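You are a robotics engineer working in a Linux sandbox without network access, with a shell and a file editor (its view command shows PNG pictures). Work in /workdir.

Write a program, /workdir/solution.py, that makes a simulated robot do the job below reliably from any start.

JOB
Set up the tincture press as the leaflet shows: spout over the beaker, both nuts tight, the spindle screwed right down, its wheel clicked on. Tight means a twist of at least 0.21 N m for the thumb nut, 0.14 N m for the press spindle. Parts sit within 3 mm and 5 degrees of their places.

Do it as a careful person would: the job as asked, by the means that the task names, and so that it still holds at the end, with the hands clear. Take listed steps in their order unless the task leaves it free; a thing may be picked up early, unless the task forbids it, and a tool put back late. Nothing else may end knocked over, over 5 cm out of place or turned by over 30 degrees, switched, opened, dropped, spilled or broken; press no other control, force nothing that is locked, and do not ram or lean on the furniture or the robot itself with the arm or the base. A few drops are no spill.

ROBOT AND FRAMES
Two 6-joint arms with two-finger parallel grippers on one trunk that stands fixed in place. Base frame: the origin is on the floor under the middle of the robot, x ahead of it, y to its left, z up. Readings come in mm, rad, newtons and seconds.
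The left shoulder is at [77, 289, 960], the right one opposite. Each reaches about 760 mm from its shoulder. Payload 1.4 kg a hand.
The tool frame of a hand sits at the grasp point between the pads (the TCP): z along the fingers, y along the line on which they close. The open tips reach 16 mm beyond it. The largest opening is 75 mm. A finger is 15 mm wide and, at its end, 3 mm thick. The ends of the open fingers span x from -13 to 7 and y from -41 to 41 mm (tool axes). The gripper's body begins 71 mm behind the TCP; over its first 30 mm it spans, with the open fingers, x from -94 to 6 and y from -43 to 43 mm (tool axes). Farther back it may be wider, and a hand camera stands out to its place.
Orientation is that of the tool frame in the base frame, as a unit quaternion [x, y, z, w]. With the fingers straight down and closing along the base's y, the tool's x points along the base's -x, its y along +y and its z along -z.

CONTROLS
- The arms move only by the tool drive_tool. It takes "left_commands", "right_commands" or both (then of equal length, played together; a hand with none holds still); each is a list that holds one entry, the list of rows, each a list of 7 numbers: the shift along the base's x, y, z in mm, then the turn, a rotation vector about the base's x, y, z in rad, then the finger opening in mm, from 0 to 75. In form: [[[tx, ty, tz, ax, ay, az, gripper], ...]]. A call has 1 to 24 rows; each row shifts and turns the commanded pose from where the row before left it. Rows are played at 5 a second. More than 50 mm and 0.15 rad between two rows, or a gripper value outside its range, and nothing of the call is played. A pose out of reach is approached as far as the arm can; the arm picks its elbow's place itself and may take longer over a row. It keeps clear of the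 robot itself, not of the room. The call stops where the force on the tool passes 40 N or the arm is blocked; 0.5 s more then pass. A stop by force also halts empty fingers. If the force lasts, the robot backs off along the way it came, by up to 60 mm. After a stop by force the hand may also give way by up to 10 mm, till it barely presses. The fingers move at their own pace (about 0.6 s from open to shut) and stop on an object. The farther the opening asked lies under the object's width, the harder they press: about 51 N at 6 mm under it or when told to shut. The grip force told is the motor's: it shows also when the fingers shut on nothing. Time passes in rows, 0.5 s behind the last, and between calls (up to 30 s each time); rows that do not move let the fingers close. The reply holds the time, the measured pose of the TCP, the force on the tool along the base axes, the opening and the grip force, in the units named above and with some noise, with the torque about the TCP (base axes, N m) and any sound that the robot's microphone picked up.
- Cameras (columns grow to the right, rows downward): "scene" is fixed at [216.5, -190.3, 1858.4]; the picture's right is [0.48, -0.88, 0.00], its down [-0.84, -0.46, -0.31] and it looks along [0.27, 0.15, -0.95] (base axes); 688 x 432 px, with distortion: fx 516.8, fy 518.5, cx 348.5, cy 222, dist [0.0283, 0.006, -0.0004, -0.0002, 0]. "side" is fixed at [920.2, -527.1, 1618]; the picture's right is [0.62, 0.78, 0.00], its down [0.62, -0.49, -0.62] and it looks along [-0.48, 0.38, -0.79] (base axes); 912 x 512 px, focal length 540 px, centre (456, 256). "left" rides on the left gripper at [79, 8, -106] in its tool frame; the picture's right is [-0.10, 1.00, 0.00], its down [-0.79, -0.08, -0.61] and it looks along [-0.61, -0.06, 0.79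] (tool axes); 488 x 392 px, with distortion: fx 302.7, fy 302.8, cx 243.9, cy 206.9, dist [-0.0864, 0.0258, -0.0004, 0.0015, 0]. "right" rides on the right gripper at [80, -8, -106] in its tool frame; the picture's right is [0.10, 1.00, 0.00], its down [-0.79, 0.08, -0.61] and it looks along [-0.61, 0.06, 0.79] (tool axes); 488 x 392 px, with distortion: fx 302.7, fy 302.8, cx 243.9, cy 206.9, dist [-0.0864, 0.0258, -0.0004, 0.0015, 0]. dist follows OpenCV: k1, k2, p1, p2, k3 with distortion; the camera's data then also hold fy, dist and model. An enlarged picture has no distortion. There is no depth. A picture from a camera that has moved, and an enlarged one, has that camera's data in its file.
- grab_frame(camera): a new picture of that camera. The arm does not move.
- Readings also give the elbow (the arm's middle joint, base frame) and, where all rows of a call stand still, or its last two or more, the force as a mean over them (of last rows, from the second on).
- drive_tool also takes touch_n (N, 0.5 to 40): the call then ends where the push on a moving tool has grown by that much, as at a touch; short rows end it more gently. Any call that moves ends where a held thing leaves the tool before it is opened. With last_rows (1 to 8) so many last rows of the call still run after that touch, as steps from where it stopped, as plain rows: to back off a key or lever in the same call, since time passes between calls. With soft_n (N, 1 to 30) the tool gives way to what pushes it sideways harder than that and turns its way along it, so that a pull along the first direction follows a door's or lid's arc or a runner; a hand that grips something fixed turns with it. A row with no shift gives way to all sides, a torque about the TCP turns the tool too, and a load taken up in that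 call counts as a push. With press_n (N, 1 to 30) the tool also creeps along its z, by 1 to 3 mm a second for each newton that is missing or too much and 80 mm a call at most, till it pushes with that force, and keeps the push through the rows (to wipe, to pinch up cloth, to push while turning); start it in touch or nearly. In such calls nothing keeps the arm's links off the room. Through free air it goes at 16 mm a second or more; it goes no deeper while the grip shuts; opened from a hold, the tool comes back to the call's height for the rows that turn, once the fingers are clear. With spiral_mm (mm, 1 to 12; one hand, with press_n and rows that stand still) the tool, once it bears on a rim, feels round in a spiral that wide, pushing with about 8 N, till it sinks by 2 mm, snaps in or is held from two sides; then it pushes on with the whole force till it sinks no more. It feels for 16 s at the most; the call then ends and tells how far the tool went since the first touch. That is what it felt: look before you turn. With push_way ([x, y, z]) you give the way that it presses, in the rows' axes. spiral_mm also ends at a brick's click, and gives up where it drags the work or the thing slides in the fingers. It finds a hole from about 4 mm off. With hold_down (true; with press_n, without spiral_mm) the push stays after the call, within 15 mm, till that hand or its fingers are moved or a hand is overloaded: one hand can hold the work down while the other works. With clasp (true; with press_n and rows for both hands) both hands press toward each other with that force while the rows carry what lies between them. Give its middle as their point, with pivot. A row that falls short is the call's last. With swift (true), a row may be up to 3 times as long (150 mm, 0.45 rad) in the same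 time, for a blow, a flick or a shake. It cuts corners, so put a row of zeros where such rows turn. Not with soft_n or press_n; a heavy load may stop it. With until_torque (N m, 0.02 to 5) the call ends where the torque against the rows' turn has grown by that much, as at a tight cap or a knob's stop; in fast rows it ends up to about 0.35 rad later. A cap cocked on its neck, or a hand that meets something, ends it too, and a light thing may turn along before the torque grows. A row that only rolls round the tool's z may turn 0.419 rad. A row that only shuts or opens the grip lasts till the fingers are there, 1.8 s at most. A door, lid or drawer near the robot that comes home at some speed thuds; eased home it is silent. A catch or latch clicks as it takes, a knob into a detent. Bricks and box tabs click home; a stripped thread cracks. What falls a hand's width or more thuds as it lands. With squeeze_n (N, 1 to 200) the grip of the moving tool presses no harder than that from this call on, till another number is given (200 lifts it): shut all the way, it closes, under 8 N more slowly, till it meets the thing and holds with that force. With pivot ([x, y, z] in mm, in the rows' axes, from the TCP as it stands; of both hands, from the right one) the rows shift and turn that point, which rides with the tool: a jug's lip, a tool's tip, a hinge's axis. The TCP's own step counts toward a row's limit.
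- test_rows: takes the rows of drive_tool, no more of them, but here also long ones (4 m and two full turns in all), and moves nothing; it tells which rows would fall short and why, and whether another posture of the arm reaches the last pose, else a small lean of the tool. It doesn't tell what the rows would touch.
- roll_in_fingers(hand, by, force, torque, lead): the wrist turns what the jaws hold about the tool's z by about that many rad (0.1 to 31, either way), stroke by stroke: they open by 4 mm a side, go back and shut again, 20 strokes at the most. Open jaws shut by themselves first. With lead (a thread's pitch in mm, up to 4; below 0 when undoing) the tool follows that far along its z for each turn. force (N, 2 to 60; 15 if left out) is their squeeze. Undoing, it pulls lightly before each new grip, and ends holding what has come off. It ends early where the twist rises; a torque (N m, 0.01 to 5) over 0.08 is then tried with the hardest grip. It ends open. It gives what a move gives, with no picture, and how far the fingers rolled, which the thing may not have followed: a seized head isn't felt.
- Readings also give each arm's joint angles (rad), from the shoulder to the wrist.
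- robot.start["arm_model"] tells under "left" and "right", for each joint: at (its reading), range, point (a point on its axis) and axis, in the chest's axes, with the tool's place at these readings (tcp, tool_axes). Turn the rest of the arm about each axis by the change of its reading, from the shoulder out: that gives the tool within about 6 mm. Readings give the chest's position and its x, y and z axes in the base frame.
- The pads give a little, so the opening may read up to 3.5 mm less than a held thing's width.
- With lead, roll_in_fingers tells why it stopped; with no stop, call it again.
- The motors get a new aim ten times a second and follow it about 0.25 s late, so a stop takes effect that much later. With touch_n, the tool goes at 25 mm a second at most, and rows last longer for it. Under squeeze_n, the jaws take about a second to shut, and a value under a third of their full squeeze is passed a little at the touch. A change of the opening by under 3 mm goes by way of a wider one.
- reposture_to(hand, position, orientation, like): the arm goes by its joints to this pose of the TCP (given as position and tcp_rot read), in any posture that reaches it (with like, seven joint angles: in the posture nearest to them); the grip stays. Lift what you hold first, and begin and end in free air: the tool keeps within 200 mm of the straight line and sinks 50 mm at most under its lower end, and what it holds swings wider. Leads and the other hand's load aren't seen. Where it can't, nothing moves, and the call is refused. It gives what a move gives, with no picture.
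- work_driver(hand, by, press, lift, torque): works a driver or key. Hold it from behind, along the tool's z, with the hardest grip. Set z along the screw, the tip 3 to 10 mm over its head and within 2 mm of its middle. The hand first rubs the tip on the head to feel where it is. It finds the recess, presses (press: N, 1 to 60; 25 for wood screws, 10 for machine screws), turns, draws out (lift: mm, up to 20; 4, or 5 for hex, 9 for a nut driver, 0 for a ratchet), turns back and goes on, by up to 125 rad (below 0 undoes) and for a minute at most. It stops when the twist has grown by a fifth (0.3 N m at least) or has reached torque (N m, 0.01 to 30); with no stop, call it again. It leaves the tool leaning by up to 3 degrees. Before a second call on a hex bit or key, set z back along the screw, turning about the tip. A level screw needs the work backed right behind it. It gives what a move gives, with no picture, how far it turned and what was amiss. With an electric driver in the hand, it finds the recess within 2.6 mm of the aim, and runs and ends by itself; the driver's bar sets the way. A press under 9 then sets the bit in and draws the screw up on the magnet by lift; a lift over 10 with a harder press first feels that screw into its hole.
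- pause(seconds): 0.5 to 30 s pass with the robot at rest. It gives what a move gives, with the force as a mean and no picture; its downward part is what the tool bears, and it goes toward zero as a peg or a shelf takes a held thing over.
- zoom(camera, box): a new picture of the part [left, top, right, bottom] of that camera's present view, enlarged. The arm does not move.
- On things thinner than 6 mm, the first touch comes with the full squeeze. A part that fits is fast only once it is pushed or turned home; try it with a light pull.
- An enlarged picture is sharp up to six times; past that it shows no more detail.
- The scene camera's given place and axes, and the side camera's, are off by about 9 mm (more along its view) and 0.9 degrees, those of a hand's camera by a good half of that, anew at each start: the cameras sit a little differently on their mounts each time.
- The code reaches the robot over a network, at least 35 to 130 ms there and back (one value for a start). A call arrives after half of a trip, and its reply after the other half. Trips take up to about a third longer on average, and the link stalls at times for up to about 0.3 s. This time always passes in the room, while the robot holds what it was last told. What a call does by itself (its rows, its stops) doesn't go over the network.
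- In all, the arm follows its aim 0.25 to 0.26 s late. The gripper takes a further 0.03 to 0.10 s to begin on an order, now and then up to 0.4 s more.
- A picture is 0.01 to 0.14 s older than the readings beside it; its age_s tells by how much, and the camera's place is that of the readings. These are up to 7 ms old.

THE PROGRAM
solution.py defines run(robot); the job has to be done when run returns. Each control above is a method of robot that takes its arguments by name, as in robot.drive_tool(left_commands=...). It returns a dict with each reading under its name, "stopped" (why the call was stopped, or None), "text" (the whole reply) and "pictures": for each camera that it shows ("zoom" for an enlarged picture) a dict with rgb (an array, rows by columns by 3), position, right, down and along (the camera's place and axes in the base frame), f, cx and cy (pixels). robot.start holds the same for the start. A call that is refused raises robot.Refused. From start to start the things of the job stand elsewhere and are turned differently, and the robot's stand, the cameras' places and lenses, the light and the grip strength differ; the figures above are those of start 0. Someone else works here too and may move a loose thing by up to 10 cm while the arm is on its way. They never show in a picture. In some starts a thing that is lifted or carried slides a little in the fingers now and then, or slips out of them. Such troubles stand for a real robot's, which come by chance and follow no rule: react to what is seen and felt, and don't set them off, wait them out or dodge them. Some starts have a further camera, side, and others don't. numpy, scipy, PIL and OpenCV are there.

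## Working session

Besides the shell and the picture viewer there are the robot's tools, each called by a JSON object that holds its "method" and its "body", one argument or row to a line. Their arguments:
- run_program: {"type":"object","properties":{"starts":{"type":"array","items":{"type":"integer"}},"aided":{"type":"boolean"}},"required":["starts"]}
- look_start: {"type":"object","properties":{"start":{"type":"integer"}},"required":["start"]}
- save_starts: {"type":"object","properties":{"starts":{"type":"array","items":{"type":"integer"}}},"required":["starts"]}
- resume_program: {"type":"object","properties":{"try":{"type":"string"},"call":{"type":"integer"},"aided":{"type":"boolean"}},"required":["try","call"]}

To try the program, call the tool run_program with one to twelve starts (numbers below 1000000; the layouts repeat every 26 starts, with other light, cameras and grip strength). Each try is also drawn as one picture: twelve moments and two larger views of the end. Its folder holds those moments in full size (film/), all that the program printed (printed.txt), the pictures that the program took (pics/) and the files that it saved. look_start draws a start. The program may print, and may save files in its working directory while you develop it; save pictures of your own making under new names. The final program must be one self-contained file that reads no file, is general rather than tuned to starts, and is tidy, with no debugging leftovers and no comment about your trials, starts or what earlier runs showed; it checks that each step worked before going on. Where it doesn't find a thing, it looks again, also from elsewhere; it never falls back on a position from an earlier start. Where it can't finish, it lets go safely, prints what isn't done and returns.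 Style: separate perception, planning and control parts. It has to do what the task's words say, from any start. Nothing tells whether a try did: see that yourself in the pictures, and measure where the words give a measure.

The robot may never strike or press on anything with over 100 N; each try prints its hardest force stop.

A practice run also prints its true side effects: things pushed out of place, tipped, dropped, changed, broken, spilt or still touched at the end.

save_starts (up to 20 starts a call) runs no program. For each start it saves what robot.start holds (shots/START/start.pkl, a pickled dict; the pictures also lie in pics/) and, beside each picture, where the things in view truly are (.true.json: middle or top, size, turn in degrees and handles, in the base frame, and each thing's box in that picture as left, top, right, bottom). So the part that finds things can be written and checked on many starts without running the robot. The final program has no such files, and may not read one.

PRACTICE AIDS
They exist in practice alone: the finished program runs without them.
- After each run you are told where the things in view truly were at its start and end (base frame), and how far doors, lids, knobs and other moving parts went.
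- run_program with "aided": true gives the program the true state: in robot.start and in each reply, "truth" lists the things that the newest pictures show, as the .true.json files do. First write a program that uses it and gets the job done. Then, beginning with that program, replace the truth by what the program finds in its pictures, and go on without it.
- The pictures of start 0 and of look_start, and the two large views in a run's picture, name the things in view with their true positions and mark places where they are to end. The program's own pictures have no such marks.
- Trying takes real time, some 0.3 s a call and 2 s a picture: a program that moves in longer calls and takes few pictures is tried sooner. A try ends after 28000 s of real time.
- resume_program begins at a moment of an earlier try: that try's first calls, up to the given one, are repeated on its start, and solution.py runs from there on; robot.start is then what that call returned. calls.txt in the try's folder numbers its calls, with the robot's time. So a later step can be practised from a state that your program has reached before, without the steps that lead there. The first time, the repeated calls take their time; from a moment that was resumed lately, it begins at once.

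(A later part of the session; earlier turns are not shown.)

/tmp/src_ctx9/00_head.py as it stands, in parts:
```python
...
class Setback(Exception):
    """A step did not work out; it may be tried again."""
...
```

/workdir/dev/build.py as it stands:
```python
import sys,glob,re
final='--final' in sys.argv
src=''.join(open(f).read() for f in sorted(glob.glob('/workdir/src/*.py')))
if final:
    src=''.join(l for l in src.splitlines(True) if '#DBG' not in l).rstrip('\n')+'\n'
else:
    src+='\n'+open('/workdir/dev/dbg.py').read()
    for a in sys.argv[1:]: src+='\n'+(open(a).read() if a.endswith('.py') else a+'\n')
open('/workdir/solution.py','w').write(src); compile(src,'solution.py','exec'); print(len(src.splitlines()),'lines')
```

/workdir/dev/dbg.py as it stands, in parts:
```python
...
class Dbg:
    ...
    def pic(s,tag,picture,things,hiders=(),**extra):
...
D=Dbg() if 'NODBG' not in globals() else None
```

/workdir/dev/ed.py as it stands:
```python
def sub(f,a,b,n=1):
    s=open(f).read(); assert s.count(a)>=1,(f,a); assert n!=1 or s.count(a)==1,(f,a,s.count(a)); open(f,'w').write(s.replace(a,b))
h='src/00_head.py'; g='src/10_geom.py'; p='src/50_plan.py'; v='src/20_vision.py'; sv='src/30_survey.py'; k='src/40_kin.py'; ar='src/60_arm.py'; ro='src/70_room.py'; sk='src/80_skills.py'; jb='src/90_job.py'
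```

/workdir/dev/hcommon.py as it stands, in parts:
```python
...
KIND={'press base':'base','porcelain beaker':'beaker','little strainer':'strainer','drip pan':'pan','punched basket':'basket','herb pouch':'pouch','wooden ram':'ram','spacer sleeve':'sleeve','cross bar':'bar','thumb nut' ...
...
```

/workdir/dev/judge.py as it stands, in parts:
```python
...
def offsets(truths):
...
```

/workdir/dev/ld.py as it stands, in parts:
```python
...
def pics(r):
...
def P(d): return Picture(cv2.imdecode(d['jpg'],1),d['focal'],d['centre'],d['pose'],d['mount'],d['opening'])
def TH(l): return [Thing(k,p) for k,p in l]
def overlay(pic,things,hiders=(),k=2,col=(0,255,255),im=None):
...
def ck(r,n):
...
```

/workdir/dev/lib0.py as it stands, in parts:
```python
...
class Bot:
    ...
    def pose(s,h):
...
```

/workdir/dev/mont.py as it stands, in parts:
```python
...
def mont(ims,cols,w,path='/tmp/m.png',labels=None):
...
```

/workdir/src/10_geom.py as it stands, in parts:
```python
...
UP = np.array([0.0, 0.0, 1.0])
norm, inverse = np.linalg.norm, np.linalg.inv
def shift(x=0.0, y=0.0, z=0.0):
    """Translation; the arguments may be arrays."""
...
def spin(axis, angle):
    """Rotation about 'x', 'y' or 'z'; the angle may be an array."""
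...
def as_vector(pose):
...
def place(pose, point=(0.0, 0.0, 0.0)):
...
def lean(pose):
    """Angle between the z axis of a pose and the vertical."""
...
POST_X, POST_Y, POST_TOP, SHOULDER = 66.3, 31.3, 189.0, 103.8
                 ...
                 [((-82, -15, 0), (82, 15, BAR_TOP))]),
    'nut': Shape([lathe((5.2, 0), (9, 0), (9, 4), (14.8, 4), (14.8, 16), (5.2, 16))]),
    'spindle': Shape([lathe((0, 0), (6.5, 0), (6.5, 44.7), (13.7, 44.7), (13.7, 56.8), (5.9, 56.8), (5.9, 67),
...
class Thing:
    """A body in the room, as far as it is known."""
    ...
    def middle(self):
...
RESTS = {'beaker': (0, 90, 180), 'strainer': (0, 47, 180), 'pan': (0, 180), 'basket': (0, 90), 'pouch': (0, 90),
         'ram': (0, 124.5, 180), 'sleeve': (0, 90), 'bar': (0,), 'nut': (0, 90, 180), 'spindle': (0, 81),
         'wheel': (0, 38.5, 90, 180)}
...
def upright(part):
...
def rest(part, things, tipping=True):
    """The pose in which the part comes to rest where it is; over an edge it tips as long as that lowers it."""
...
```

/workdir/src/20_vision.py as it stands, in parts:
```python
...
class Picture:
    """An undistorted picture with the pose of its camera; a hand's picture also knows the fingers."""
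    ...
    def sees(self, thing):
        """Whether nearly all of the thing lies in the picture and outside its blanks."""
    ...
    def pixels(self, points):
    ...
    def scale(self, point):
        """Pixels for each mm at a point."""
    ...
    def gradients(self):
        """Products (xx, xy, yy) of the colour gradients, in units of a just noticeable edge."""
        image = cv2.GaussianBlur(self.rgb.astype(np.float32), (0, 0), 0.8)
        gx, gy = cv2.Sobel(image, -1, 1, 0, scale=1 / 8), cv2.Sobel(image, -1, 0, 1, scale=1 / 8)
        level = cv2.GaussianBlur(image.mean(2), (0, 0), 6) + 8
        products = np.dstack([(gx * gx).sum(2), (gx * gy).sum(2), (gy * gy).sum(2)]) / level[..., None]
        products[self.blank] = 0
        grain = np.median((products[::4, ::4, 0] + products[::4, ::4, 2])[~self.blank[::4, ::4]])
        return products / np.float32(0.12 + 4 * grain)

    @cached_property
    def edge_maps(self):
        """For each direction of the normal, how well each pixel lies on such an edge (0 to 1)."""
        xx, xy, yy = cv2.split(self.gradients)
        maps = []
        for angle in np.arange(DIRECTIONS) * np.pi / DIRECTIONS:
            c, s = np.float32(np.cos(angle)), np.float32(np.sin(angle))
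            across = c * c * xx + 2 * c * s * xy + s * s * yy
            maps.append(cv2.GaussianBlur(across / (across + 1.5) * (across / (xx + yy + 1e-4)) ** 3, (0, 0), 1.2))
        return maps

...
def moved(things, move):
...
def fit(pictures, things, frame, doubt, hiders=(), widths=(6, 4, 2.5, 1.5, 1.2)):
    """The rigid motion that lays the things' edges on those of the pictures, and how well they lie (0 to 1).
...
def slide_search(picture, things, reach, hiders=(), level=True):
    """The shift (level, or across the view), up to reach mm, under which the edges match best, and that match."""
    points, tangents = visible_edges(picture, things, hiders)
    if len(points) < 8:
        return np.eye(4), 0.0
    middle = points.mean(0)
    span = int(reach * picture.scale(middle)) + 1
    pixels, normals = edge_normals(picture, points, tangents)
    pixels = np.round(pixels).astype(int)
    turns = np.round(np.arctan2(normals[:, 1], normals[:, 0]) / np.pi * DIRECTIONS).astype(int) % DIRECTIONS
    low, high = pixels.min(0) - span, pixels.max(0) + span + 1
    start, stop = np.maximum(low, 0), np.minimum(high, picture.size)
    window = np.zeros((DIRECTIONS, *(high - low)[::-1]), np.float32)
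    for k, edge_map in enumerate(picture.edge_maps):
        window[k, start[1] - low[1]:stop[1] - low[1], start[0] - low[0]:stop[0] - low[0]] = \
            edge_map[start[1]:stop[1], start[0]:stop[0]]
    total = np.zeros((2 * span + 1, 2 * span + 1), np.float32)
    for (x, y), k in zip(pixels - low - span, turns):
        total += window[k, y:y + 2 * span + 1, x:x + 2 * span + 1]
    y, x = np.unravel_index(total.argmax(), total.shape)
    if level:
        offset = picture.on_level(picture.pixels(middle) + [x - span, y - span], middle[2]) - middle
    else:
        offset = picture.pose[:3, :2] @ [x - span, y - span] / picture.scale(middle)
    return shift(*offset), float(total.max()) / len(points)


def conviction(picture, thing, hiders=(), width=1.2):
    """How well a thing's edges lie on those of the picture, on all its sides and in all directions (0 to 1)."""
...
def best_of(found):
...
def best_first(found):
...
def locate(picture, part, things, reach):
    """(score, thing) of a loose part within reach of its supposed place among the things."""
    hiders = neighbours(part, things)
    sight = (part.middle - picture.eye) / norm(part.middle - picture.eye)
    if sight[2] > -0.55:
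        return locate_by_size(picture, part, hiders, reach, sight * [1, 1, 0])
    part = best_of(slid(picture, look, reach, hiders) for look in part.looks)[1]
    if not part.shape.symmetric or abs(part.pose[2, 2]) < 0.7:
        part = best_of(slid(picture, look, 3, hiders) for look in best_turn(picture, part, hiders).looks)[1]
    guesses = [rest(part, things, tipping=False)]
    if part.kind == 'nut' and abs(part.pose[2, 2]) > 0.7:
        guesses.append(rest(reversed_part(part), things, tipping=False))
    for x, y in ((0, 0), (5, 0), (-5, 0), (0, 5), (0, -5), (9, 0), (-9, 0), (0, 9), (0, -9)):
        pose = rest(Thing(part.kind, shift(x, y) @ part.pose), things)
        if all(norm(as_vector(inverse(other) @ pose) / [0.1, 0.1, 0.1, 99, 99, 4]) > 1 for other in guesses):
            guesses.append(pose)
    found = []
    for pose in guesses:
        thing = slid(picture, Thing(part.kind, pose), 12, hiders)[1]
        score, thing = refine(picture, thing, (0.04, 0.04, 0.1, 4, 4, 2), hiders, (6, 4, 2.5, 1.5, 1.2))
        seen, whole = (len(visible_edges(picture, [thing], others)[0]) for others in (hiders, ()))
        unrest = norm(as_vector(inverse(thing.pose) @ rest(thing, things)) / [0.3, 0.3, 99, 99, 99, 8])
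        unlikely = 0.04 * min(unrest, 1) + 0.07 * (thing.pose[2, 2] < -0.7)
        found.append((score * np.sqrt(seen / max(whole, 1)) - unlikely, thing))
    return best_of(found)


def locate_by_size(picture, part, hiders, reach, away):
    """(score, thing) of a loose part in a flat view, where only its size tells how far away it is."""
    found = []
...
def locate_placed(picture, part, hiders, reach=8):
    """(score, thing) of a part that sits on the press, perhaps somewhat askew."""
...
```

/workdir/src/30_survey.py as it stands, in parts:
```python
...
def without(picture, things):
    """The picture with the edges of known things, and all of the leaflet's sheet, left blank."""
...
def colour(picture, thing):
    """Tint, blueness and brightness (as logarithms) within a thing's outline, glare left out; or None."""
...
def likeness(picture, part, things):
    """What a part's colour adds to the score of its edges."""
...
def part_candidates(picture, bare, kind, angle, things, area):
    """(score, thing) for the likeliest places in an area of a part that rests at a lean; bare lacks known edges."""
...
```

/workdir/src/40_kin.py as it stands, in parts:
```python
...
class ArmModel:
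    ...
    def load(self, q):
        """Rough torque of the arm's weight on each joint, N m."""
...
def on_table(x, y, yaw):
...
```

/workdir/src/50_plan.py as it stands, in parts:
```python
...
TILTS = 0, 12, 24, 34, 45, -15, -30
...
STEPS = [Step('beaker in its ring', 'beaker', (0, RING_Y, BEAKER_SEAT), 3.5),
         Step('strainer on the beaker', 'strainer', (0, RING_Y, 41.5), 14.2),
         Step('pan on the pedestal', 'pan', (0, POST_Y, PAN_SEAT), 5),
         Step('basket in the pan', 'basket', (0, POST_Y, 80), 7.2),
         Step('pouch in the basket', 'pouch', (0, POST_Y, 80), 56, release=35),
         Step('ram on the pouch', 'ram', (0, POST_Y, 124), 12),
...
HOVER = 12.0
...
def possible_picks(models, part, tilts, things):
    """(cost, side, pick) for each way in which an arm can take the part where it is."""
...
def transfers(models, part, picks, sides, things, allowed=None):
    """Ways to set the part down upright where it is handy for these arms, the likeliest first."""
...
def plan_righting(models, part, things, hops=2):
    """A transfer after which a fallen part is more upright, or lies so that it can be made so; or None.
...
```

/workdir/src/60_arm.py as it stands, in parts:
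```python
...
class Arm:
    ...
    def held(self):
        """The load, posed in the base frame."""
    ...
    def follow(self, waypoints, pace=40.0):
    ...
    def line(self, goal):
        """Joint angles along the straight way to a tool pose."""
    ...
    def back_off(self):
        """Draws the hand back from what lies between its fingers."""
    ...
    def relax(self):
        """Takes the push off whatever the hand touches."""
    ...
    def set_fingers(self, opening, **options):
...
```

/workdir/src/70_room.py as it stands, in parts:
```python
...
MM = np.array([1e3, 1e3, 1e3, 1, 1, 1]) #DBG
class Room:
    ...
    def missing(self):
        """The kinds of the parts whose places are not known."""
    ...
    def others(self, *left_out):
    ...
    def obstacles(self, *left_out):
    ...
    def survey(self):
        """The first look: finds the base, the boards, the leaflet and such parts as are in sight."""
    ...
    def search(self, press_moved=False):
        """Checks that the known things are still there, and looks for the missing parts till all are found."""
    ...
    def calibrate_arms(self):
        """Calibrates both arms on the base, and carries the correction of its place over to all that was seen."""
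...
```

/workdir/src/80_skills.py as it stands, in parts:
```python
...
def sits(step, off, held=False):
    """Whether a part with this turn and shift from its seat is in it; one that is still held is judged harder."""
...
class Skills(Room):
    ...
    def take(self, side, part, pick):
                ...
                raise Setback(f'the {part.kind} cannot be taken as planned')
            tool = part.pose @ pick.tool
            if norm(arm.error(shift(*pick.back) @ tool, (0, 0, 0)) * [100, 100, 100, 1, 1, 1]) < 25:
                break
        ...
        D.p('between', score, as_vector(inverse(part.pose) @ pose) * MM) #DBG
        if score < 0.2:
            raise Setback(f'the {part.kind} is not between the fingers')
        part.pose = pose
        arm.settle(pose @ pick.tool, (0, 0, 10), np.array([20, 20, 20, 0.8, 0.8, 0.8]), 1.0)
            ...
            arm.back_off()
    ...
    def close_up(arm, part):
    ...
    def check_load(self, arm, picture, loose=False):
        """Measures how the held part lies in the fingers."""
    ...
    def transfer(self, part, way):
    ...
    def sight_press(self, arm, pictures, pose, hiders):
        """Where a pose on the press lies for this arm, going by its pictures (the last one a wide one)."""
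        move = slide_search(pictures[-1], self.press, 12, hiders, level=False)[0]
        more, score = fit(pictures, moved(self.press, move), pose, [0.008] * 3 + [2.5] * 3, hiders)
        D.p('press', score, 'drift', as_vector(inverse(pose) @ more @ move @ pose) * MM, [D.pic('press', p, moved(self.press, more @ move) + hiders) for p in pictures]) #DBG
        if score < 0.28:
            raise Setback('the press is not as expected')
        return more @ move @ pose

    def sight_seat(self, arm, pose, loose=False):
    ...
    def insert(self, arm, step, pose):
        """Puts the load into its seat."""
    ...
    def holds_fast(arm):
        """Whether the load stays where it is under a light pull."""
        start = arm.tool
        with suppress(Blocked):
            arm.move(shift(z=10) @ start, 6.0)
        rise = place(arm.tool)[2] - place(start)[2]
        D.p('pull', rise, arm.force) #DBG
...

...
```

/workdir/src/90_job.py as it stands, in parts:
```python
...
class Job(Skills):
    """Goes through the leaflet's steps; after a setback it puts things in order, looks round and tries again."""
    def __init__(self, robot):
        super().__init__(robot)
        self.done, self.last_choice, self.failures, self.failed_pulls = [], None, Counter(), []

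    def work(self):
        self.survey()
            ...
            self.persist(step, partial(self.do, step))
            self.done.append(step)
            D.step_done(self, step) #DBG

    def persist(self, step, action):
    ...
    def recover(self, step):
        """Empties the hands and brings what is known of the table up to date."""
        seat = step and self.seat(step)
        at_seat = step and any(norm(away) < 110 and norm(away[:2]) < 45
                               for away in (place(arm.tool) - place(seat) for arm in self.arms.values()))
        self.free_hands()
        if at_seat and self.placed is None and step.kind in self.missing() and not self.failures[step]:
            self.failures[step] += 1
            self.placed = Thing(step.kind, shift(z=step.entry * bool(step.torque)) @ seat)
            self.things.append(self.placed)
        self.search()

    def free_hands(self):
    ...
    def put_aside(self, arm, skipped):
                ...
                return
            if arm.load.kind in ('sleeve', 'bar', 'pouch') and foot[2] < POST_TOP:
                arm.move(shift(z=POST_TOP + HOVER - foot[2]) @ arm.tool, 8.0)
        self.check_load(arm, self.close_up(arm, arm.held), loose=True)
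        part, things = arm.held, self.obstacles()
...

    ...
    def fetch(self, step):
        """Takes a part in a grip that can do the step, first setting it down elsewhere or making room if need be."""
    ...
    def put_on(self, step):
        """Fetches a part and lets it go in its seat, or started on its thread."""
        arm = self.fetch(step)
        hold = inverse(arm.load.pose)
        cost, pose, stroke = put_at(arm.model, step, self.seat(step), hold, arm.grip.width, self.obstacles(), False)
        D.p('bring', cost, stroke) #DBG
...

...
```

```bash
cd /workdir; cat > /tmp/a.py <<'E'
import sys; sys.path.insert(0,'/workdir/dev')
from ld import *
L=pics('032_start36'); ims=[]
def crop(pic,things,middle,r,k=3):
    u=pic.pixels(middle).astype(int); n=int(r*pic.scale(middle)); lo=np.maximum(u-n,0)
    sub=Picture(np.ascontiguousarray(pic.rgb[lo[1]:u[1]+n,lo[0]:u[0]+n]),pic.focal,pic.centre+.5-lo,pic.pose); return overlay(sub,things,k=k)
for i in (16,18,48,95):
    p=P(L[i]); t=TH(L[i]['things']); print(p.eye,p.scale(t[0].middle))
    ims+=[crop(p,[],t[0].middle,32,3),crop(p,t,t[0].middle,32,3)]
mont(ims,4,380)
E
python3 /tmp/a.py
```

```text
[ 401.76   91.68 1132.42] 2.650190762584917
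[ 400.61   88.74 1136.62] 2.6292788331993724
[ 398.54   92.03 1139.03] 2.6365349098308624
[ 398.52   89.55 1139.34] 2.6560338244758293
```

View /tmp/m.png

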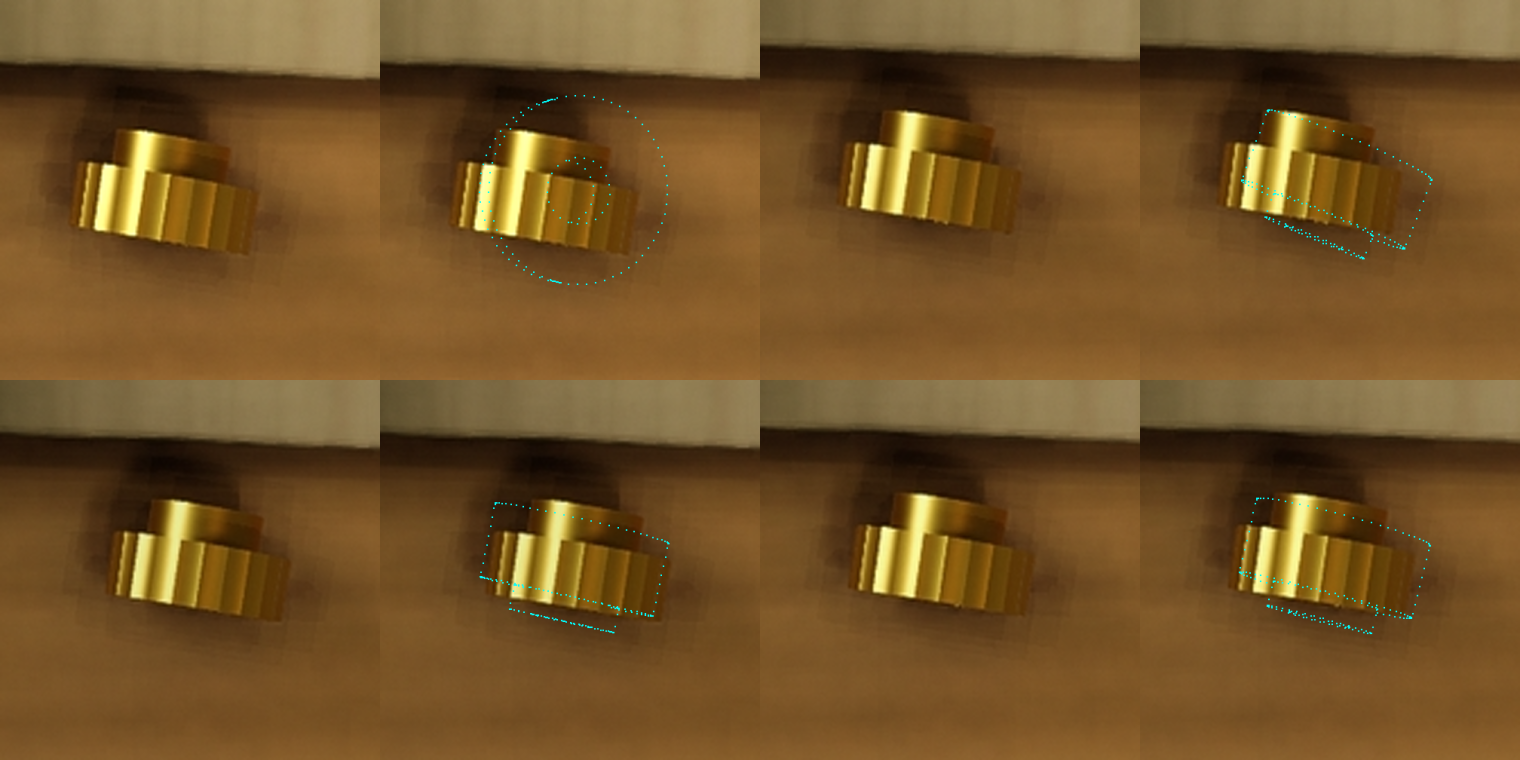

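```bash
cd /workdir; cp -r src /tmp/src_ctx10; python3 - <<'E'
exec(open('/workdir/dev/ed.py').read())
sub(g,"(5.2, 0), (9, 0), (9, 4), (14.8, 4), (14.8, 16), (5.2, 16)","(5.2, 0), (9.5, 0), (9.5, 5.6), (14.8, 5.6), (14.8, 16), (5.2, 16)")
E
cat > /tmp/a.py <<'E'
import sys; sys.path.insert(0,'/workdir/dev')
from ld import *
L=pics('032_start36'); ims=[]
import glob
cks=sorted(int(f.split('_')[-1][:-4]) for f in glob.glob('/workdir/runs/032_start36/ck_*.pkl')); print(cks)
st,things,press,models=ck('032_start36',cks[0])
def crop(pic,things,middle,r,k=3):
    u=pic.pixels(middle).astype(int); n=int(r*pic.scale(middle)); lo=np.maximum(u-n,0)
    sub=Picture(np.ascontiguousarray(pic.rgb[lo[1]:u[1]+n,lo[0]:u[0]+n]),pic.focal,pic.centre+.5-lo,pic.pose); return overlay(sub,things,k=k)
class DD:
    def __getattr__(s,k): return lambda *a,**k:None
import ld
for i in (16,18,48,95):
    p=P(L[i]); t=TH(L[i]['things'])[0]
    area=on_table(*t.middle[:2],0),(-25,-25),(25,25); bare=without(p,things)
    for a in np.radians(RESTS['nut']):
        c=best_first(part_candidates(p,bare,'nut',a,things,area))
        print(i,np.degrees(a),[('%.2f'%s,'%.2f'%likeness(p,x,things),x.middle.round(1),round(np.degrees(lean(x.pose)))) for s,x in c[:2]])
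        if abs(a-np.pi/2)<.1 and c: ims+=[crop(p,[c[0][1]],t.middle,32,3)]; print(colour(p,c[0][1])-np.mean([x for x in [colour(p,b) for b in things if b.kind=='board'] if x is not None] or [np.zeros(3)],0))
mont(ims,4,380)
E
export OMP_NUM_THREADS=1; python3 /tmp/a.py
```

```text
[167, 192, 200, 329, 355, 359, 498, 525, 548, 585, 625, 653, 770]
16 0.0 [('0.22', '-0.00', array([441.4,  62.1, 748.9]), 6)]
16 90.0 [('0.55', '-0.00', array([441.4,  54.8, 754.8]), 91)]
[-0.32 -0.98  0.09]
16 180.0 [('0.04', '-0.07', array([451.9,  51.6, 747.8]), 1)]
18 0.0 [('0.19', '-0.03', array([442.7,  59.7, 748.9]), 6)]
18 90.0 [('0.53', '-0.04', array([442.8,  52.4, 754.8]), 91)]
[-0.38 -0.9   0.48]
18 180.0 [('0.20', '-0.00', array([446.4,  47.9, 747.8]), 179)]
48 0.0 [('0.25', '-0.01', array([443. ,  59.9, 748.8]), 6)]
48 90.0 [('0.54', '-0.00', array([442.9,  52.8, 754.8]), 91)]
[-0.31 -0.95  0.13]
48 180.0 [('0.20', '-0.00', array([442.3,  59.3, 748.3]), 0)]
95 0.0 [('0.21', '-0.00', array([442.4,  59.4, 748.9]), 6)]
95 90.0 [('0.56', '-0.00', array([442.5,  52.5, 754.8]), 91)]
[-0.33 -0.98  0.04]
95 180.0 [('0.05', '-0.05', array([452.6,  50. , 747.7]), 1)]
```

View /tmp/m.png

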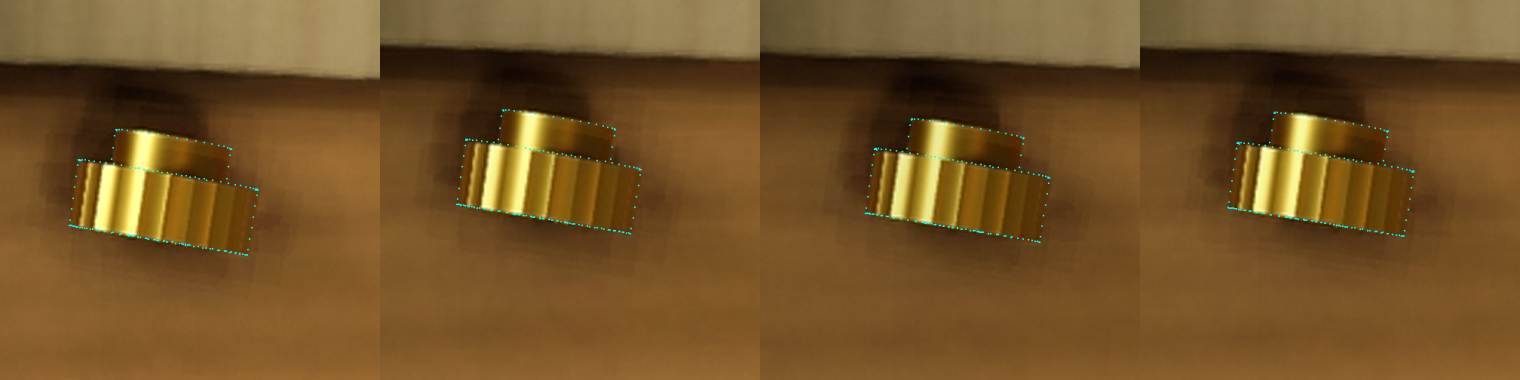

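```bash
cd /workdir; cat > /tmp/a.py <<'E'
import sys; sys.path.insert(0,'/workdir/dev')
from judge import *
from collections import defaultdict
seen=defaultdict(list)
for r in sorted(glob.glob('/workdir/runs/0*')):
    if not os.path.exists(r+'/pics.pkl'): continue
    try: L=pics(r)
    except Exception as e: continue
    for i,d in enumerate(L):
        for t in d.get('truth') or []:
            k=KIND.get(t['name'])
            if k in RESTS and 30<t['tilt']<170 and t['centre'][2]>700 and t['centre'][2]<800 and d['mount'] is not None and any(kk==k for kk,_ in d['things']) and len(d['things'])==1:
                seen[k,r[14:]].append((i,d['tag'],t['tilt']))
for k,v in seen.items(): print(k,v[:4],len(v))
E
python3 /tmp/a.py
```

```text
('pouch', '016_start1') [(57, 'load', 90), (58, 'load', 90), (61, 'load', 90)] 3
('sleeve', '024_start13') [(138, 'sleeve', 90), (139, 'load', 90), (140, 'load', 90), (143, 'load', 90)] 33
('sleeve', '026_start5') [(126, 'sleeve', 90), (127, 'load', 90), (128, 'load', 90), (131, 'load', 90)] 12
('nut', '028_start10') [(134, 'nut', 90), (135, 'load', 90), (136, 'load', 90), (139, 'load', 90)] 20
('sleeve', '028_start13') [(139, 'sleeve', 90), (140, 'load', 90), (141, 'load', 90), (144, 'load', 90)] 7
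('spindle', '028_start5') [(263, 'spindle', 72), (264, 'load', 72)] 2
('nut', '032_start36') [(16, 'closer', 90), (18, 'closer', 90), (46, 'closer', 90), (48, 'closer', 90)] 25
('sleeve', '032_start39') [(16, 'closer', 90), (18, 'closer', 90), (22, 'closer', 90), (44, 'closer', 90)] 14
```

```bash
cd /workdir; cat > dev/fp.py <<'E'
# true and false scores for 'is the part in its seat'
from ld import *
from collections import defaultdict
import multiprocessing as mp
def one(r):
    out=[]
    for d in pics(r):
        if d['tag']!='placed': continue
        p=P(d); t=TH(d['things'])[0]; press=TH(d['hiders']); n=len(press)-1
        if n>=len(STEPS) or STEPS[n].kind!=t.kind: continue
        seat=Thing(t.kind,press[0].pose@STEPS[n].seat)
        if norm(place(seat.pose)-place(t.pose))>4: continue
        s,x=locate_placed(p,t,press); out.append((t.kind,1,s,conviction(p,x,press)))
        if n+1<len(STEPS):
            st=STEPS[n+1]; g=Thing(st.kind,press[0].pose@st.seat)
            if p.sees(g):
                s,x=locate_placed(p,g,press+[t]); ok=sits(st,as_vector(inverse(g.pose)@x.pose)); out.append((st.kind,0 if ok else -1,s,conviction(p,x,press+[t])))
    return out
if __name__=='__main__':
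    cv2.setNumThreads(1)
    with mp.Pool(2) as pool: R=sum(pool.map(one,[r for r in sorted(glob.glob('/workdir/runs/028*')+glob.glob('/workdir/runs/032*')) if os.path.exists(r+'/pics.pkl')],1),[])
    for k in RESTS:
        for v in (1,0,-1):
            a=np.array([x[2:] for x in R if x[0]==k and x[1]==v])
            if len(a): print(k,v,len(a),'score',np.percentile(a[:,0],[0,50,100]),'conv',np.percentile(a[:,1],[0,50,100]))
E
export OMP_NUM_THREADS=1; cd dev; time python3 fp.py
```

```text
beaker 1 15 score [0.79 0.86 0.94] conv [0.74 0.83 0.92]
strainer 1 15 score [0.67 0.76 0.8 ] conv [0.62 0.75 0.79]
strainer 0 7 score [0.19 0.29 0.4 ] conv [0.17 0.23 0.38]
strainer -1 8 score [0.23 0.26 0.31] conv [0.17 0.21 0.27]
pan 1 15 score [0.4  0.51 0.59] conv [0.34 0.48 0.58]
basket 1 14 score [0.55 0.68 0.77] conv [0.48 0.65 0.71]
basket 0 8 score [0.15 0.22 0.27] conv [0.06 0.1  0.18]
basket -1 1 score [0.25 0.25 0.25] conv [0.08 0.08 0.08]
pouch 1 13 score [0.38 0.57 0.62] conv [0.33 0.53 0.6 ]
pouch 0 5 score [0.   0.08 0.62] conv [0.   0.03 0.58]
pouch -1 9 score [0.14 0.22 0.6 ] conv [0.02 0.04 0.54]
ram 1 13 score [0.7  0.78 0.83] conv [0.67 0.76 0.82]
ram 0 11 score [0.41 0.51 0.57] conv [0.28 0.47 0.54]
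ram -1 2 score [0.42 0.5  0.58] conv [0.32 0.42 0.51]
sleeve 1 26 score [0.67 0.78 0.9 ] conv [0.55 0.69 0.85]
bar 1 13 score [0.67 0.76 0.81] conv [0.62 0.71 0.74]
nut 1 26 score [0.56 0.67 0.74] conv [0.51 0.61 0.7 ]
nut 0 4 score [0.23 0.26 0.27] conv [0.1  0.14 0.18]
nut -1 6 score [0.18 0.28 0.37] conv [0.13 0.18 0.29]
spindle 1 10 score [0.54 0.6  0.65] conv [0.45 0.53 0.58]
wheel 1 10 score [0.51 0.63 0.74] conv [0.47 0.58 0.7 ]
wheel 0 5 score [0.1  0.12 0.15] conv [0.06 0.09 0.11]
wheel -1 5 score [0.11 0.14 0.18] conv [0.07 0.09 0.15]
real	0m32.180s
user	0m59.807s
sys	0m1.121s
```

```bash
cd /workdir; cat > /tmp/a.py <<'E'
import sys; sys.path.insert(0,'/workdir/dev')
from judge import *
import re
for r in sorted(glob.glob('/workdir/runs/02[4-8]*')+glob.glob('/workdir/runs/032*')):
    if not os.path.exists(r+'/pics.pkl'): continue
    L=pics(r); idx=[i for i,d in enumerate(L) if d['tag']=='placed' and d['things'][0][0]=='pouch']
    if not idx: continue
    i=idx[-1]; T=[t for d in L[:i+1] for t in d['truth'] or []]
    o=offsets(T); oe=offsets([t for d in L for t in d['truth'] or []])
    if 'pouch in the basket' not in o: continue
    base=[t for t in T if t['name']=='press base'][-1]; B=spin('z',np.radians(base['yaw']))
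    tool=L[i]['pose']@inverse(L[i]['mount']); y=tool[:3,1]*[1,1,0]; y/=norm(y); x=np.cross(y,-UP); H=np.array([x,y])@B[:3,:3]
    p=o['pouch in the basket'][1]; b=o['basket in the pan'][1]
    log=open(r+'/log.txt').read().split('\n'); k=[j for j,l in enumerate(log) if 'DONE pouch' in l]
    last=[l for l in log[:k[0]] if 'centred' in l or 'inserted' in l][-1] if k else ''
    print(r[14:],'pouch',H@p,'%.1f'%norm(p[:2]),'basket',H@b,'rel %.1f'%norm((p-b)[:2]),'end %.1f'%norm(oe['pouch in the basket'][1][:2]),'tilt %.0f'%np.degrees(np.arctan2(tool[2,0],-tool[2,2])),last.split(']',1)[-1][:60])
E
python3 /tmp/a.py
```

```text
024_start1 pouch [ 0.01 -0.2 ] 0.2 basket [-0.72  1.67] rel 2.0 end 1.3 tilt 38  inserted [ 15.3 -11.6  -1.4   2.1   0.9  29.6]Traceback (most recent call last):
  File "/tmp/a.py", line 16, in <module>
    print(r[14:],'pouch',H@p,'%.1f'%norm(p[:2]),'basket',H@b,'rel %.1f'%norm((p-b)[:2]),'end %.1f'%norm(oe['pouch in the basket'][1][:2]),'tilt %.0f'%np.degrees(np.arctan2(tool[2,0],-tool[2,2])),last.split(']',1)[-1][:60])
                                                                                                        ~~^^^^^^^^^^^^^^^^^^^^^^^
KeyError: 'pouch in the basket'
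```

```bash
cd /workdir; sed -i "s/norm(oe\['pouch in the basket'\]\[1\]\[:2\])/norm(oe.get('pouch in the basket',[0,p*np.nan])[1][:2])/" /tmp/a.py; python3 /tmp/a.py
```

```text
024_start1 pouch [ 0.01 -0.2 ] 0.2 basket [-0.72  1.67] rel 2.0 end 1.3 tilt 38  inserted [ 15.3 -11.6  -1.4   2.1   0.9  29.6]
024_start13 pouch [ 0.76 -1.14] 1.4 basket [-0.21 -1.39] rel 1.0 end nan tilt 37  inserted [-25.3 -30.   -7.    3.5   0.1  32.6]
026_start2 pouch [2.03 1.5 ] 2.5 basket [0.69 1.03] rel 1.4 end 3.4 tilt 0  inserted [ 0.1 12.4 -8.4 -4.3  0.6 32.8]
026_start3 pouch [0.01 3.14] 3.1 basket [-2.13  0.81] rel 3.2 end 0.7 tilt 1  inserted [ 7.1  6.7  1.7 -1.8  1.9 32.4]
026_start4 pouch [ 0.65 -4.89] 4.9 basket [ 0.61 -2.66] rel 2.2 end 2.3 tilt 1  inserted [13.3 14.7 -1.1  0.9  3.3 32.3]
026_start5 pouch [2.68 2.03] 3.4 basket [0.63 1.14] rel 2.2 end 3.4 tilt 10  inserted [ 8.1 -5.9  2.8  0.9  0.2 30.2]
026_start6 pouch [-1.21  0.41] 1.3 basket [-1.62 -0.5 ] rel 1.0 end 1.2 tilt 1  inserted [-8.1 10.   3.  -1.3 -1.1 31. ]
026_start7 pouch [ 0.01 -1.9 ] 1.9 basket [ 0.32 -0.95] rel 1.0 end 1.9 tilt 25  inserted [ 28.1 -18.2  14.    0.5   1.4  28.5]
028_start1 pouch [ 1.13 -1.91] 2.2 basket [ 0.95 -0.51] rel 1.4 end 2.2 tilt -30  inserted [ 3.9  4.  -2.2 -0.8 -0.7 33.6]
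028_start10 pouch [ 2.06 -1.49] 2.5 basket [1.45 0.41] rel 2.0 end 2.5 tilt -1  inserted [-5.3 17.6  4.7  0.1 -2.3 34.1]
028_start11 pouch [ 2.31 -0.47] 2.4 basket [0.81 1.19] rel 2.2 end 2.4 tilt 13  inserted [-5.6  1.4 -0.5  1.3  1.2 31. ]
028_start12 pouch [0.21 0.12] 0.2 basket [0.21 0.12] rel 0.0 end 1.1 tilt 1  inserted [ 6.7 -0.1 -1.1  0.9  1.1 34.2]
028_start13 pouch [ 1.06 -1.65] 2.0 basket [1.12 0.59] rel 2.2 end 1.7 tilt 24  inserted [ 8.4 32.   3.6  0.5  0.5 32.6]
028_start5 pouch [-0.56 -0.94] 1.1 basket [-2.71 -0.35] rel 2.2 end 2.0 tilt -14  inserted [ 0.4 25.8  4.9 -2.7 -0.2 33.8]
028_start8 pouch [ 0.03 -0.12] 0.1 basket [ 0.03 -0.12] rel 0.0 end 1.3 tilt 0  inserted [ 6.3 -6.8 -9.   1.5 -0.5 34.4]
032_start27 pouch [-2.49 -1.61] 3.0 basket [-0.46 -0.68] rel 2.2 end 3.0 tilt -31  centred [-3.5 -5.8 13.2 -0.2 -0.4 34.8]
032_start31 pouch [-0.9   0.13] 0.9 basket [-1.06  1.12] rel 1.0 end 0.9 tilt 12 
032_start36 pouch [-2.22 -1.55] 2.7 basket [0.5  0.06] rel 3.2 end 1.8 tilt -1  centred [  -6.1   -4.8 -128.4    1.     0.4   35.8]
032_start37 pouch [ 0.19 -3.04] 3.0 basket [-0.57 -1.19] rel 2.0 end 3.0 tilt 25  centred [ -5.  -22.8 -35.9   0.5  -0.9  36.6]
032_start39 pouch [-1.2 -1.9] 2.3 basket [-0.65 -1.07] rel 1.0 end 2.3 tilt 1  inserted [-19.2   9.3  -0.   -0.7   0.1  33.4]
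032_start40 pouch [ 0.44 -1.66] 1.7 basket [0.03 0.29] rel 2.0 end 1.7 tilt 0  centred [  0.3  -7.6 -84.3  -0.3   0.3  35.5]
032_start41 pouch [ 0.13 -2.23] 2.2 basket [-1.64 -0.86] rel 2.2 end 2.2 tilt 12  centred [ -21.9    8.7 -111.2    0.3   -0.5   34.9]
```

```bash
cd /workdir; python3 - <<'E'
exec(open('/workdir/dev/ed.py').read())
sub(v,'''        image = cv2.GaussianBlur(self.rgb.astype(np.float32), (0, 0), 0.8)
        gx, gy = cv2.Sobel(image, -1, 1, 0, scale=1 / 8), cv2.Sobel(image, -1, 0, 1, scale=1 / 8)
        level = cv2.GaussianBlur(image.mean(2), (0, 0), 6) + 8
        products = np.dstack([(gx * gx).sum(2), (gx * gy).sum(2), (gy * gy).sum(2)]) / level[..., None]
        products[self.blank] = 0
        grain = np.median((products[::4, ::4, 0] + products[::4, ::4, 2])[~self.blank[::4, ::4]])
        return products / np.float32(0.12 + 4 * grain)
''','''        products, level = np.zeros(self.rgb.shape, np.float32), 0
        for channel in cv2.split(self.rgb):
            image = cv2.GaussianBlur(channel.astype(np.float32), (0, 0), 0.8)
            gx, gy = cv2.Sobel(image, -1, 1, 0, scale=1 / 8), cv2.Sobel(image, -1, 0, 1, scale=1 / 8)
            for k, (first, second) in enumerate(((gx, gx), (gx, gy), (gy, gy))):
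                products[..., k] += first * second
            level += image / 3
        products /= cv2.GaussianBlur(level, (0, 0), 6)[..., None] + 8
        products[self.blank] = 0
        products /= 0.12 + 4 * np.median((products[::4, ::4, 0] + products[::4, ::4, 2])[~self.blank[::4, ::4]])
        return products
''')
sub(v,'''on such an edge (0 to 1)."""
        xx, xy, yy = cv2.split(self.gradients)
''','''on such an edge (0 to 255)."""
        xx, xy, yy = np.moveaxis(self.gradients, -1, 0)
''')
sub(v,'''            maps.append(cv2.GaussianBlur(across / (across + 1.5) * (across / (xx + yy + 1e-4)) ** 3, (0, 0), 1.2))
''','''            quality = across / (across + 1.5) * (across / (xx + yy + 1e-4)) ** 3
            maps.append(cv2.convertScaleAbs(cv2.GaussianBlur(quality, (0, 0), 1.2), alpha=255))
''')
sub(v,"float(total.max()) / len(points)","float(total.max()) / 255 / len(points)")
sub(sk,'''        move = slide_search(pictures[-1], self.press, 12, hiders, level=False)[0]
        more, score = fit(pictures, moved(self.press, move), pose, [0.008] * 3 + [2.5] * 3, hiders)
        D.p('press', score, 'drift', as_vector(inverse(pose) @ more @ move @ pose) * MM, [D.pic('press', p, moved(self.press, more @ move) + hiders) for p in pictures]) #DBG
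        if score < 0.28:
            raise Setback('the press is not as expected')
        return more @ move @ pose
''','''        found = []
        for reach in (12, 5, 0, 25):
            move = slide_search(pictures[-1], self.press, reach, hiders, level=False)[0]
            more, score = fit(pictures, moved(self.press, move), pose, [0.008] * 3 + [2.5] * 3, hiders)
            found.append((score, more @ move))
            if score > 0.5:
                break
        score, move = best_of(found)
        D.p('press', score, len(found), 'drift', as_vector(inverse(pose) @ move @ pose) * MM, [D.pic('press', p, moved(self.press, move) + hiders) for p in pictures]) #DBG
        if score < 0.28:
            raise Setback('the press is not as expected')
        return move @ pose
''')
sub(sk,'''        if score < 0.2:
            self.things.remove(part)
''','''        if score < 0.25:
            self.things.remove(part)
''')
sub(sk,'''        start = arm.tool
        with suppress(Blocked):
            arm.move(shift(z=10) @ start, 6.0)
''','''        start, way = arm.tool, arm.line(shift(z=10) @ arm.tool)
        if place(arm.model.tool(way[-1]))[2] < place(start)[2] + 7:
            return False
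        with suppress(Blocked):
            arm.follow(way, 6.0)
''')
sub(jb,'''        seat = step and self.seat(step)
        at_seat = step and any(norm(away) < 110 and norm(away[:2]) < 45
                               for away in (place(arm.tool) - place(seat) for arm in self.arms.values()))
        self.free_hands()
        if at_seat and self.placed is None and step.kind in self.missing() and not self.failures[step]:
            self.failures[step] += 1
            self.placed = Thing(step.kind, shift(z=step.entry * bool(step.torque)) @ seat)
            self.things.append(self.placed)
        self.search()
''','''        self.free_hands()
        self.search()
        if step and step.kind in self.missing() and self.placed is None and self.seat_in_doubt:
            self.placed = Thing(step.kind, shift(z=step.entry * bool(step.torque)) @ self.seat(step))
            self.things.append(self.placed)
            self.seat_in_doubt = not any(part.kind == step.kind for part in self.loose)
''')
sub(jb,'''        """Empties the hands and brings what is known of the table up to date."""''','''        """Empties the hands and looks round; a part that was taken and is not found may have fallen into its seat."""''')
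sub(jb,'''Counter(), []
''','''Counter(), []
        self.seat_in_doubt = False
''')
sub(jb,'''            self.done.append(step)
''','''            self.done.append(step)
            self.seat_in_doubt = False
''')
sub(jb,'''        arm = self.fetch(step)
        hold = inverse(arm.load.pose)
''','''        arm = self.fetch(step)
        hold, self.seat_in_doubt = inverse(arm.load.pose), True
''')
sub(jb,'''            if arm.load.kind in ('sleeve', 'bar', 'pouch') and foot[2] < POST_TOP:
                arm.move(shift(z=POST_TOP + HOVER - foot[2]) @ arm.tool, 8.0)
''','''            mouth = max(step.seat[2, 3] + step.entry for step in STEPS if step.kind == arm.load.kind)
            if foot[2] < mouth:
                arm.move(shift(z=mouth + HOVER - place(inverse(self.base.pose) @ arm.held.pose)[2]) @ arm.tool, 8.0)
''')
E
python3 dev/lint.py; export OMP_NUM_THREADS=1; timeout 500 python3 dev/t26.py; grep -h " press " runs/032*/log.txt | grep -v check | awk '{print $5}' | sort -n | awk '{a[NR]=$1} END{print NR,a[1],a[2],a[3],a[int(NR*.02)],a[int(NR*.1)],a[int(NR*.5)]}'; cat src/40_kin.py | sed -n 1,125p
```

```text
unused MM
start 108 108 1s
top [2380 1610] 257 155 8s
base 309 204 34s
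boards 309 212 43s
leaflet 309 212 47s
sleeve 0.80 417 326 87s
nut 0.77 417 326 87s
beaker 0.77 417 326 87s
basket 0.76 417 326 87s
nut 0.70 417 326 87s
ram 0.68 417 326 87s
strainer 0.68 417 326 87s
spindle 0.66 417 326 87s
sleeve 0.60 417 326 87s
bar 0.57 417 326 87s
pouch 0.56 417 326 87s
wheel 0.54 417 326 87s
pan 0.48 417 332 115s
end 417 288 115s
306 the 0.28 0.43 0.46 0.50 0.58
# ======================================================================================
# Planning: the arm's model and its calibration
# ======================================================================================

JOINT_RANGE = np.array([[-2.583, -1.536, 0.035, -1.536, 0.035, -2.059], [3.019, 2.059, 3.054, 1.536, 3.107, 2.059]])
UPPER_ARM, FOREARM_BACK, FOREARM, WRIST, HAND = 264.0, 60.0, 245.0, 74.0, (44.0, 0.0, 166.3)
SHOULDER_HEIGHT, WRIST_MOTOR = 960.0, (-70.0, 0.0, 0.0)

# What is calibrated: the joints' offsets, their sag for each N m and their play, the seat of the hand
# and that of the arm (each a turn and a shift), and the lengths of three links.
OFFSET, SAG, PLAY, FLANGE, ROOT, LENGTH = (slice(first, first + 6) for first in range(0, 36, 6))
USUAL_ERROR = np.r_[np.zeros(6), np.array([0, 0.8, 1.5, 6, 5, 0, 2.5, 0, 0, 0, 1, 1]) / 1000, np.zeros(15)]
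ERROR_DOUBT = np.r_[0.02, 0.03, 0.03, 0.04, 0.06, 0.06, np.array([0, 1.5, 2, 4, 4, 0, 1, 0, 0, 0, 1, 1]) / 1000,
                    0.004, 0.004, 0, 1.5, 1.5, 2.5, 0.005, 0.012, 0, 5, 3, 2, 1.5, 1.5, 1.5]
FITTED = np.diag(ERROR_DOUBT)[ERROR_DOUBT > 0]


# Balls (x, y, z, radius) in tool axes that the robot keeps away from its own body.
GUARDED = np.array([(x, y, z, r) for y in (-36, 36) for x, z, r in
                    ((-2, 10, 6), (-25, -15, 10), (-5, -55, 14), (-80, -65, 16), (-44, -80, 16))]
                   + [(-44, 0, -120, 26), (20, 0, -122, 8), (55, 0, -122, 8), (85, 0, -120, 12), (-44, 0, -185, 40)])


def rod_distance(points, a, b):
    """Distances of sets of points from the straight pieces between a and b."""
    a, way = np.asarray(a)[..., None, :], np.subtract(b, a)[..., None, :]
    along = np.clip(((points - a) * way).sum(-1) / (way * way).sum(-1), 0, 1)
    return norm(points - a - along[..., None] * way, axis=-1)


class ArmModel:
    """Kinematics of one arm with a given error, the place of the camera on its hand, and postures it was stopped in."""

    def __init__(self, side, error, mount=None, barred=()):
        self.side, self.error, self.mount, self.barred = side, error, mount, list(barred)
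        self.sign = 1 if side == 'right' else -1
        self.root = shift(60, -300 * self.sign, SHOULDER_HEIGHT) @ motion(error[ROOT])
        self.flange = spin('x', -self.sign * np.pi / 2) @ shift(*HAND) @ motion(error[FLANGE])
        self.upper_arm, self.forearm, self.wrist = error[LENGTH] + (UPPER_ARM, FOREARM, WRIST)

    def with_error(self, error):
        return ArmModel(self.side, error, self.mount, self.barred)

    def links(self, q):
        """Frames at the shoulder, the elbow, the two wrist joints and the tool."""
        q = np.moveaxis(np.asarray(q), -1, 0)
        shoulder = self.root @ spin('z', self.sign * q[0]) @ shift(20) @ spin('y', q[1])
        elbow = shoulder @ shift(z=self.upper_arm) @ spin('y', q[2])
        pitch = elbow @ shift(-FOREARM_BACK, 0, self.forearm) @ spin('y', q[3])
        wrist = pitch @ shift(z=self.wrist) @ spin('x', self.sign * q[4])
        return shoulder, elbow, pitch, wrist, wrist @ spin('y', q[5]) @ self.flange

    def tool(self, q):
        return self.links(q)[-1]

    def jacobian(self, q):
        """The tool's turn and shift, in base axes, for each rad of each joint."""
        tool, others = self.tool(q), self.tool(q + 1e-4 * np.eye(6))
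        turns = Rotation.from_matrix(others[:, :3, :3] @ tool[:3, :3].T).as_rotvec()
        return np.c_[turns, place(others) - place(tool)].T / 1e-4

    def joints(self, tool):
        """Joint angles for tool poses; not a number where the arm is too short."""
        local = inverse(self.root) @ tool @ inverse(self.flange)
        x, y, z = np.moveaxis(local[..., :3, 3], -1, 0)
        azimuth = np.arctan2(y, x)
        local = spin('z', -azimuth) @ local
        roll_axis = local[..., :3, 1] * self.sign
        swing = np.arccos(np.clip(self.sign * roll_axis[..., 1], -1, 1))
        pitch = np.arctan2(roll_axis[..., 0], roll_axis[..., 2]) % (2 * np.pi)
        rest = spin('x', -self.sign * swing) @ spin('y', -pitch) @ local
        roll = np.arctan2(-rest[..., 2, 0], rest[..., 0, 0])
        out, up = np.hypot(x, y) - 20 - self.wrist * np.sin(pitch), z - self.wrist * np.cos(pitch)
        upper, lower = self.upper_arm, np.hypot(FOREARM_BACK, self.forearm)
        cosine = (out ** 2 + up ** 2 - upper ** 2 - lower ** 2) / (2 * upper * lower)
        bend = np.arccos(np.where(abs(cosine) < 1, cosine, np.nan))
        lift = np.arctan2(out, up) - np.arctan2(lower * np.sin(bend), upper + lower * cosine)
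        elbow = bend + np.arctan2(FOREARM_BACK, self.forearm)
        return np.stack([self.sign * azimuth, lift, elbow, pitch - lift - elbow, swing, roll], -1)

    def nearest_joints(self, tool):
        """Joint angles within the ranges for tool poses; where a range ends, the place counts more than the turn."""
        limits, aim = JOINT_RANGE + [[0.01], [-0.01]] + self.error[OFFSET], tool
        for _ in range(4):
            q = np.clip(self.joints(aim), *limits)
            aim = shift(*np.moveaxis(place(tool) - place(self.tool(q)), -1, 0)) @ aim
        return q

    def room(self, q):
        """How far true joint angles, and their readings, are from the ranges' ends and from the stretched elbow."""
        read = q - self.error[OFFSET]
        room = np.minimum(np.minimum(read, q) - JOINT_RANGE[0], JOINT_RANGE[1] - np.maximum(read, q))
        room[..., 2] = np.minimum(room[..., 2], (read[..., 2] - 0.45) / 2)
        room[..., 4] = (room[..., 4] - 0.3) / 2
        return np.nan_to_num(room, nan=-1.0).min(-1)

    def load(self, q):
        """Rough torque of the arm's weight on each joint, N m."""
        shoulder, elbow, pitch, wrist, tool = self.links(q)
        masses = ((1.2, (place(shoulder) + place(elbow)) / 2), (0.9, (place(elbow) + place(pitch)) / 2),
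                  (0.45, place(wrist)), (0.8, place(tool, (-44, 0, -110))))
        axes = shoulder[..., :3, 1], elbow[..., :3, 1], pitch[..., :3, 1], self.sign * wrist[..., :3, 0]
        torque = np.zeros(np.shape(q))
        for k, (frame, axis) in enumerate(zip((shoulder, elbow, pitch, wrist), axes)):
            moment = sum(mass * (where - place(frame)) for mass, where in masses[k:])
            torque[..., k + 1] = (np.cross(moment, -9.81e-3 * UP) * axis).sum(-1)
        return torque

    def bias(self, load, slack):
        """True minus read joint angles; slack (-1 to 1) tells which way each joint last took up its play."""
        return self.error[OFFSET] + self.error[SAG] * load - self.error[PLAY] * slack

    def balls(self, q):
        """Centres and radii of balls round the wrist and the forearm."""
        frames = self.links(q)
        elbow, pitch, wrist = (place(frame) for frame in frames[1:4])
        centres = [place(frames[3], WRIST_MOTOR), wrist, (wrist + pitch) / 2]
        centres += [pitch + (elbow - pitch) * share for share in (0, 0.25, 0.5, 0.75, 1)]
        return np.stack(centres, -2), np.full(len(centres), 48.0)

    def body_gap(self, q):
        """How much nearer the hand and the forearm may come to the robot's body before the robot stops them."""
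        frames = self.links(q - self.error[OFFSET])
        shoulder, elbow, pitch, wrist = (place(frame) for frame in frames[:4])
        centres = np.stack([place(frames[3], WRIST_MOTOR), wrist, pitch, (elbow + pitch) / 2], -2)
```

```bash
cd /workdir
cat > dev/h10.py <<'E'
def drop_test(job):
    job.survey(); job.calibrate_arms()
    variants=['now','soft','narrow','norelax','low','soft3']
    for n in range(30):
        try:
            var=variants[n%len(variants)]
            if 'pouch' in job.missing(): job.search()
            part=[t for t in job.things if t.kind=='pouch'][0]; things=job.obstacles(part)
            if not upright(part):
                job.transfer(part,plan_righting(job.models,part,things)); continue
            picks=possible_picks(job.models,part,TILTS,things)
            _,side,pick=picks[0]
            if n==0:
                way=next(transfers(job.models,part,[picks[0]],[side],things)); job.transfer(part,way); continue
            home=part.pose
            arm=job.take(side,part,pick)
            arm.move(shift(z=25 if var=='low' else 35)@part.pose@inverse(arm.load.pose),7.0)
            if var.startswith('soft'): arm.set_fingers(0,squeeze_n=1 if var=='soft' else 3)
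            w=arm.width
            pic=job.close_up(arm,arm.held); job.check_load(arm,pic); held=arm.held; tool=arm.tool
            arm.load=None
            if var!='norelax': arm.relax()
            t1=arm.tool
            arm.set_fingers(w+4 if var=='narrow' else 56)
            thing=Thing('pouch',rest(held,job.things,tipping=False)); job.things.append(thing)
            pic=job.close_up(arm,thing); s,x=locate(pic,thing,job.others(thing),12); thing.pose=x.pose
            y=tool[:3,1]*[1,1,0]; y/=norm(y); H=np.array([np.cross(y,-UP),y,UP])
            D.p('DROP',var,side,'w',w,'score',s,'moved',H@(x.middle-held.middle),'relax',H@(place(t1)-place(tool)),'open',H@(place(arm.tool)-place(t1)),'lean',np.degrees(lean(held.pose)),np.degrees(lean(x.pose)),D.true(x))
            arm.set_fingers(70); arm.back_off()
        except Setback as e:
            D.p('SETBACK',e); job.recover(None)
Job.work=drop_test
E
python3 dev/build.py dev/hcommon.py dev/h8.py dev/h10.py
```

```text
3022 lines
```

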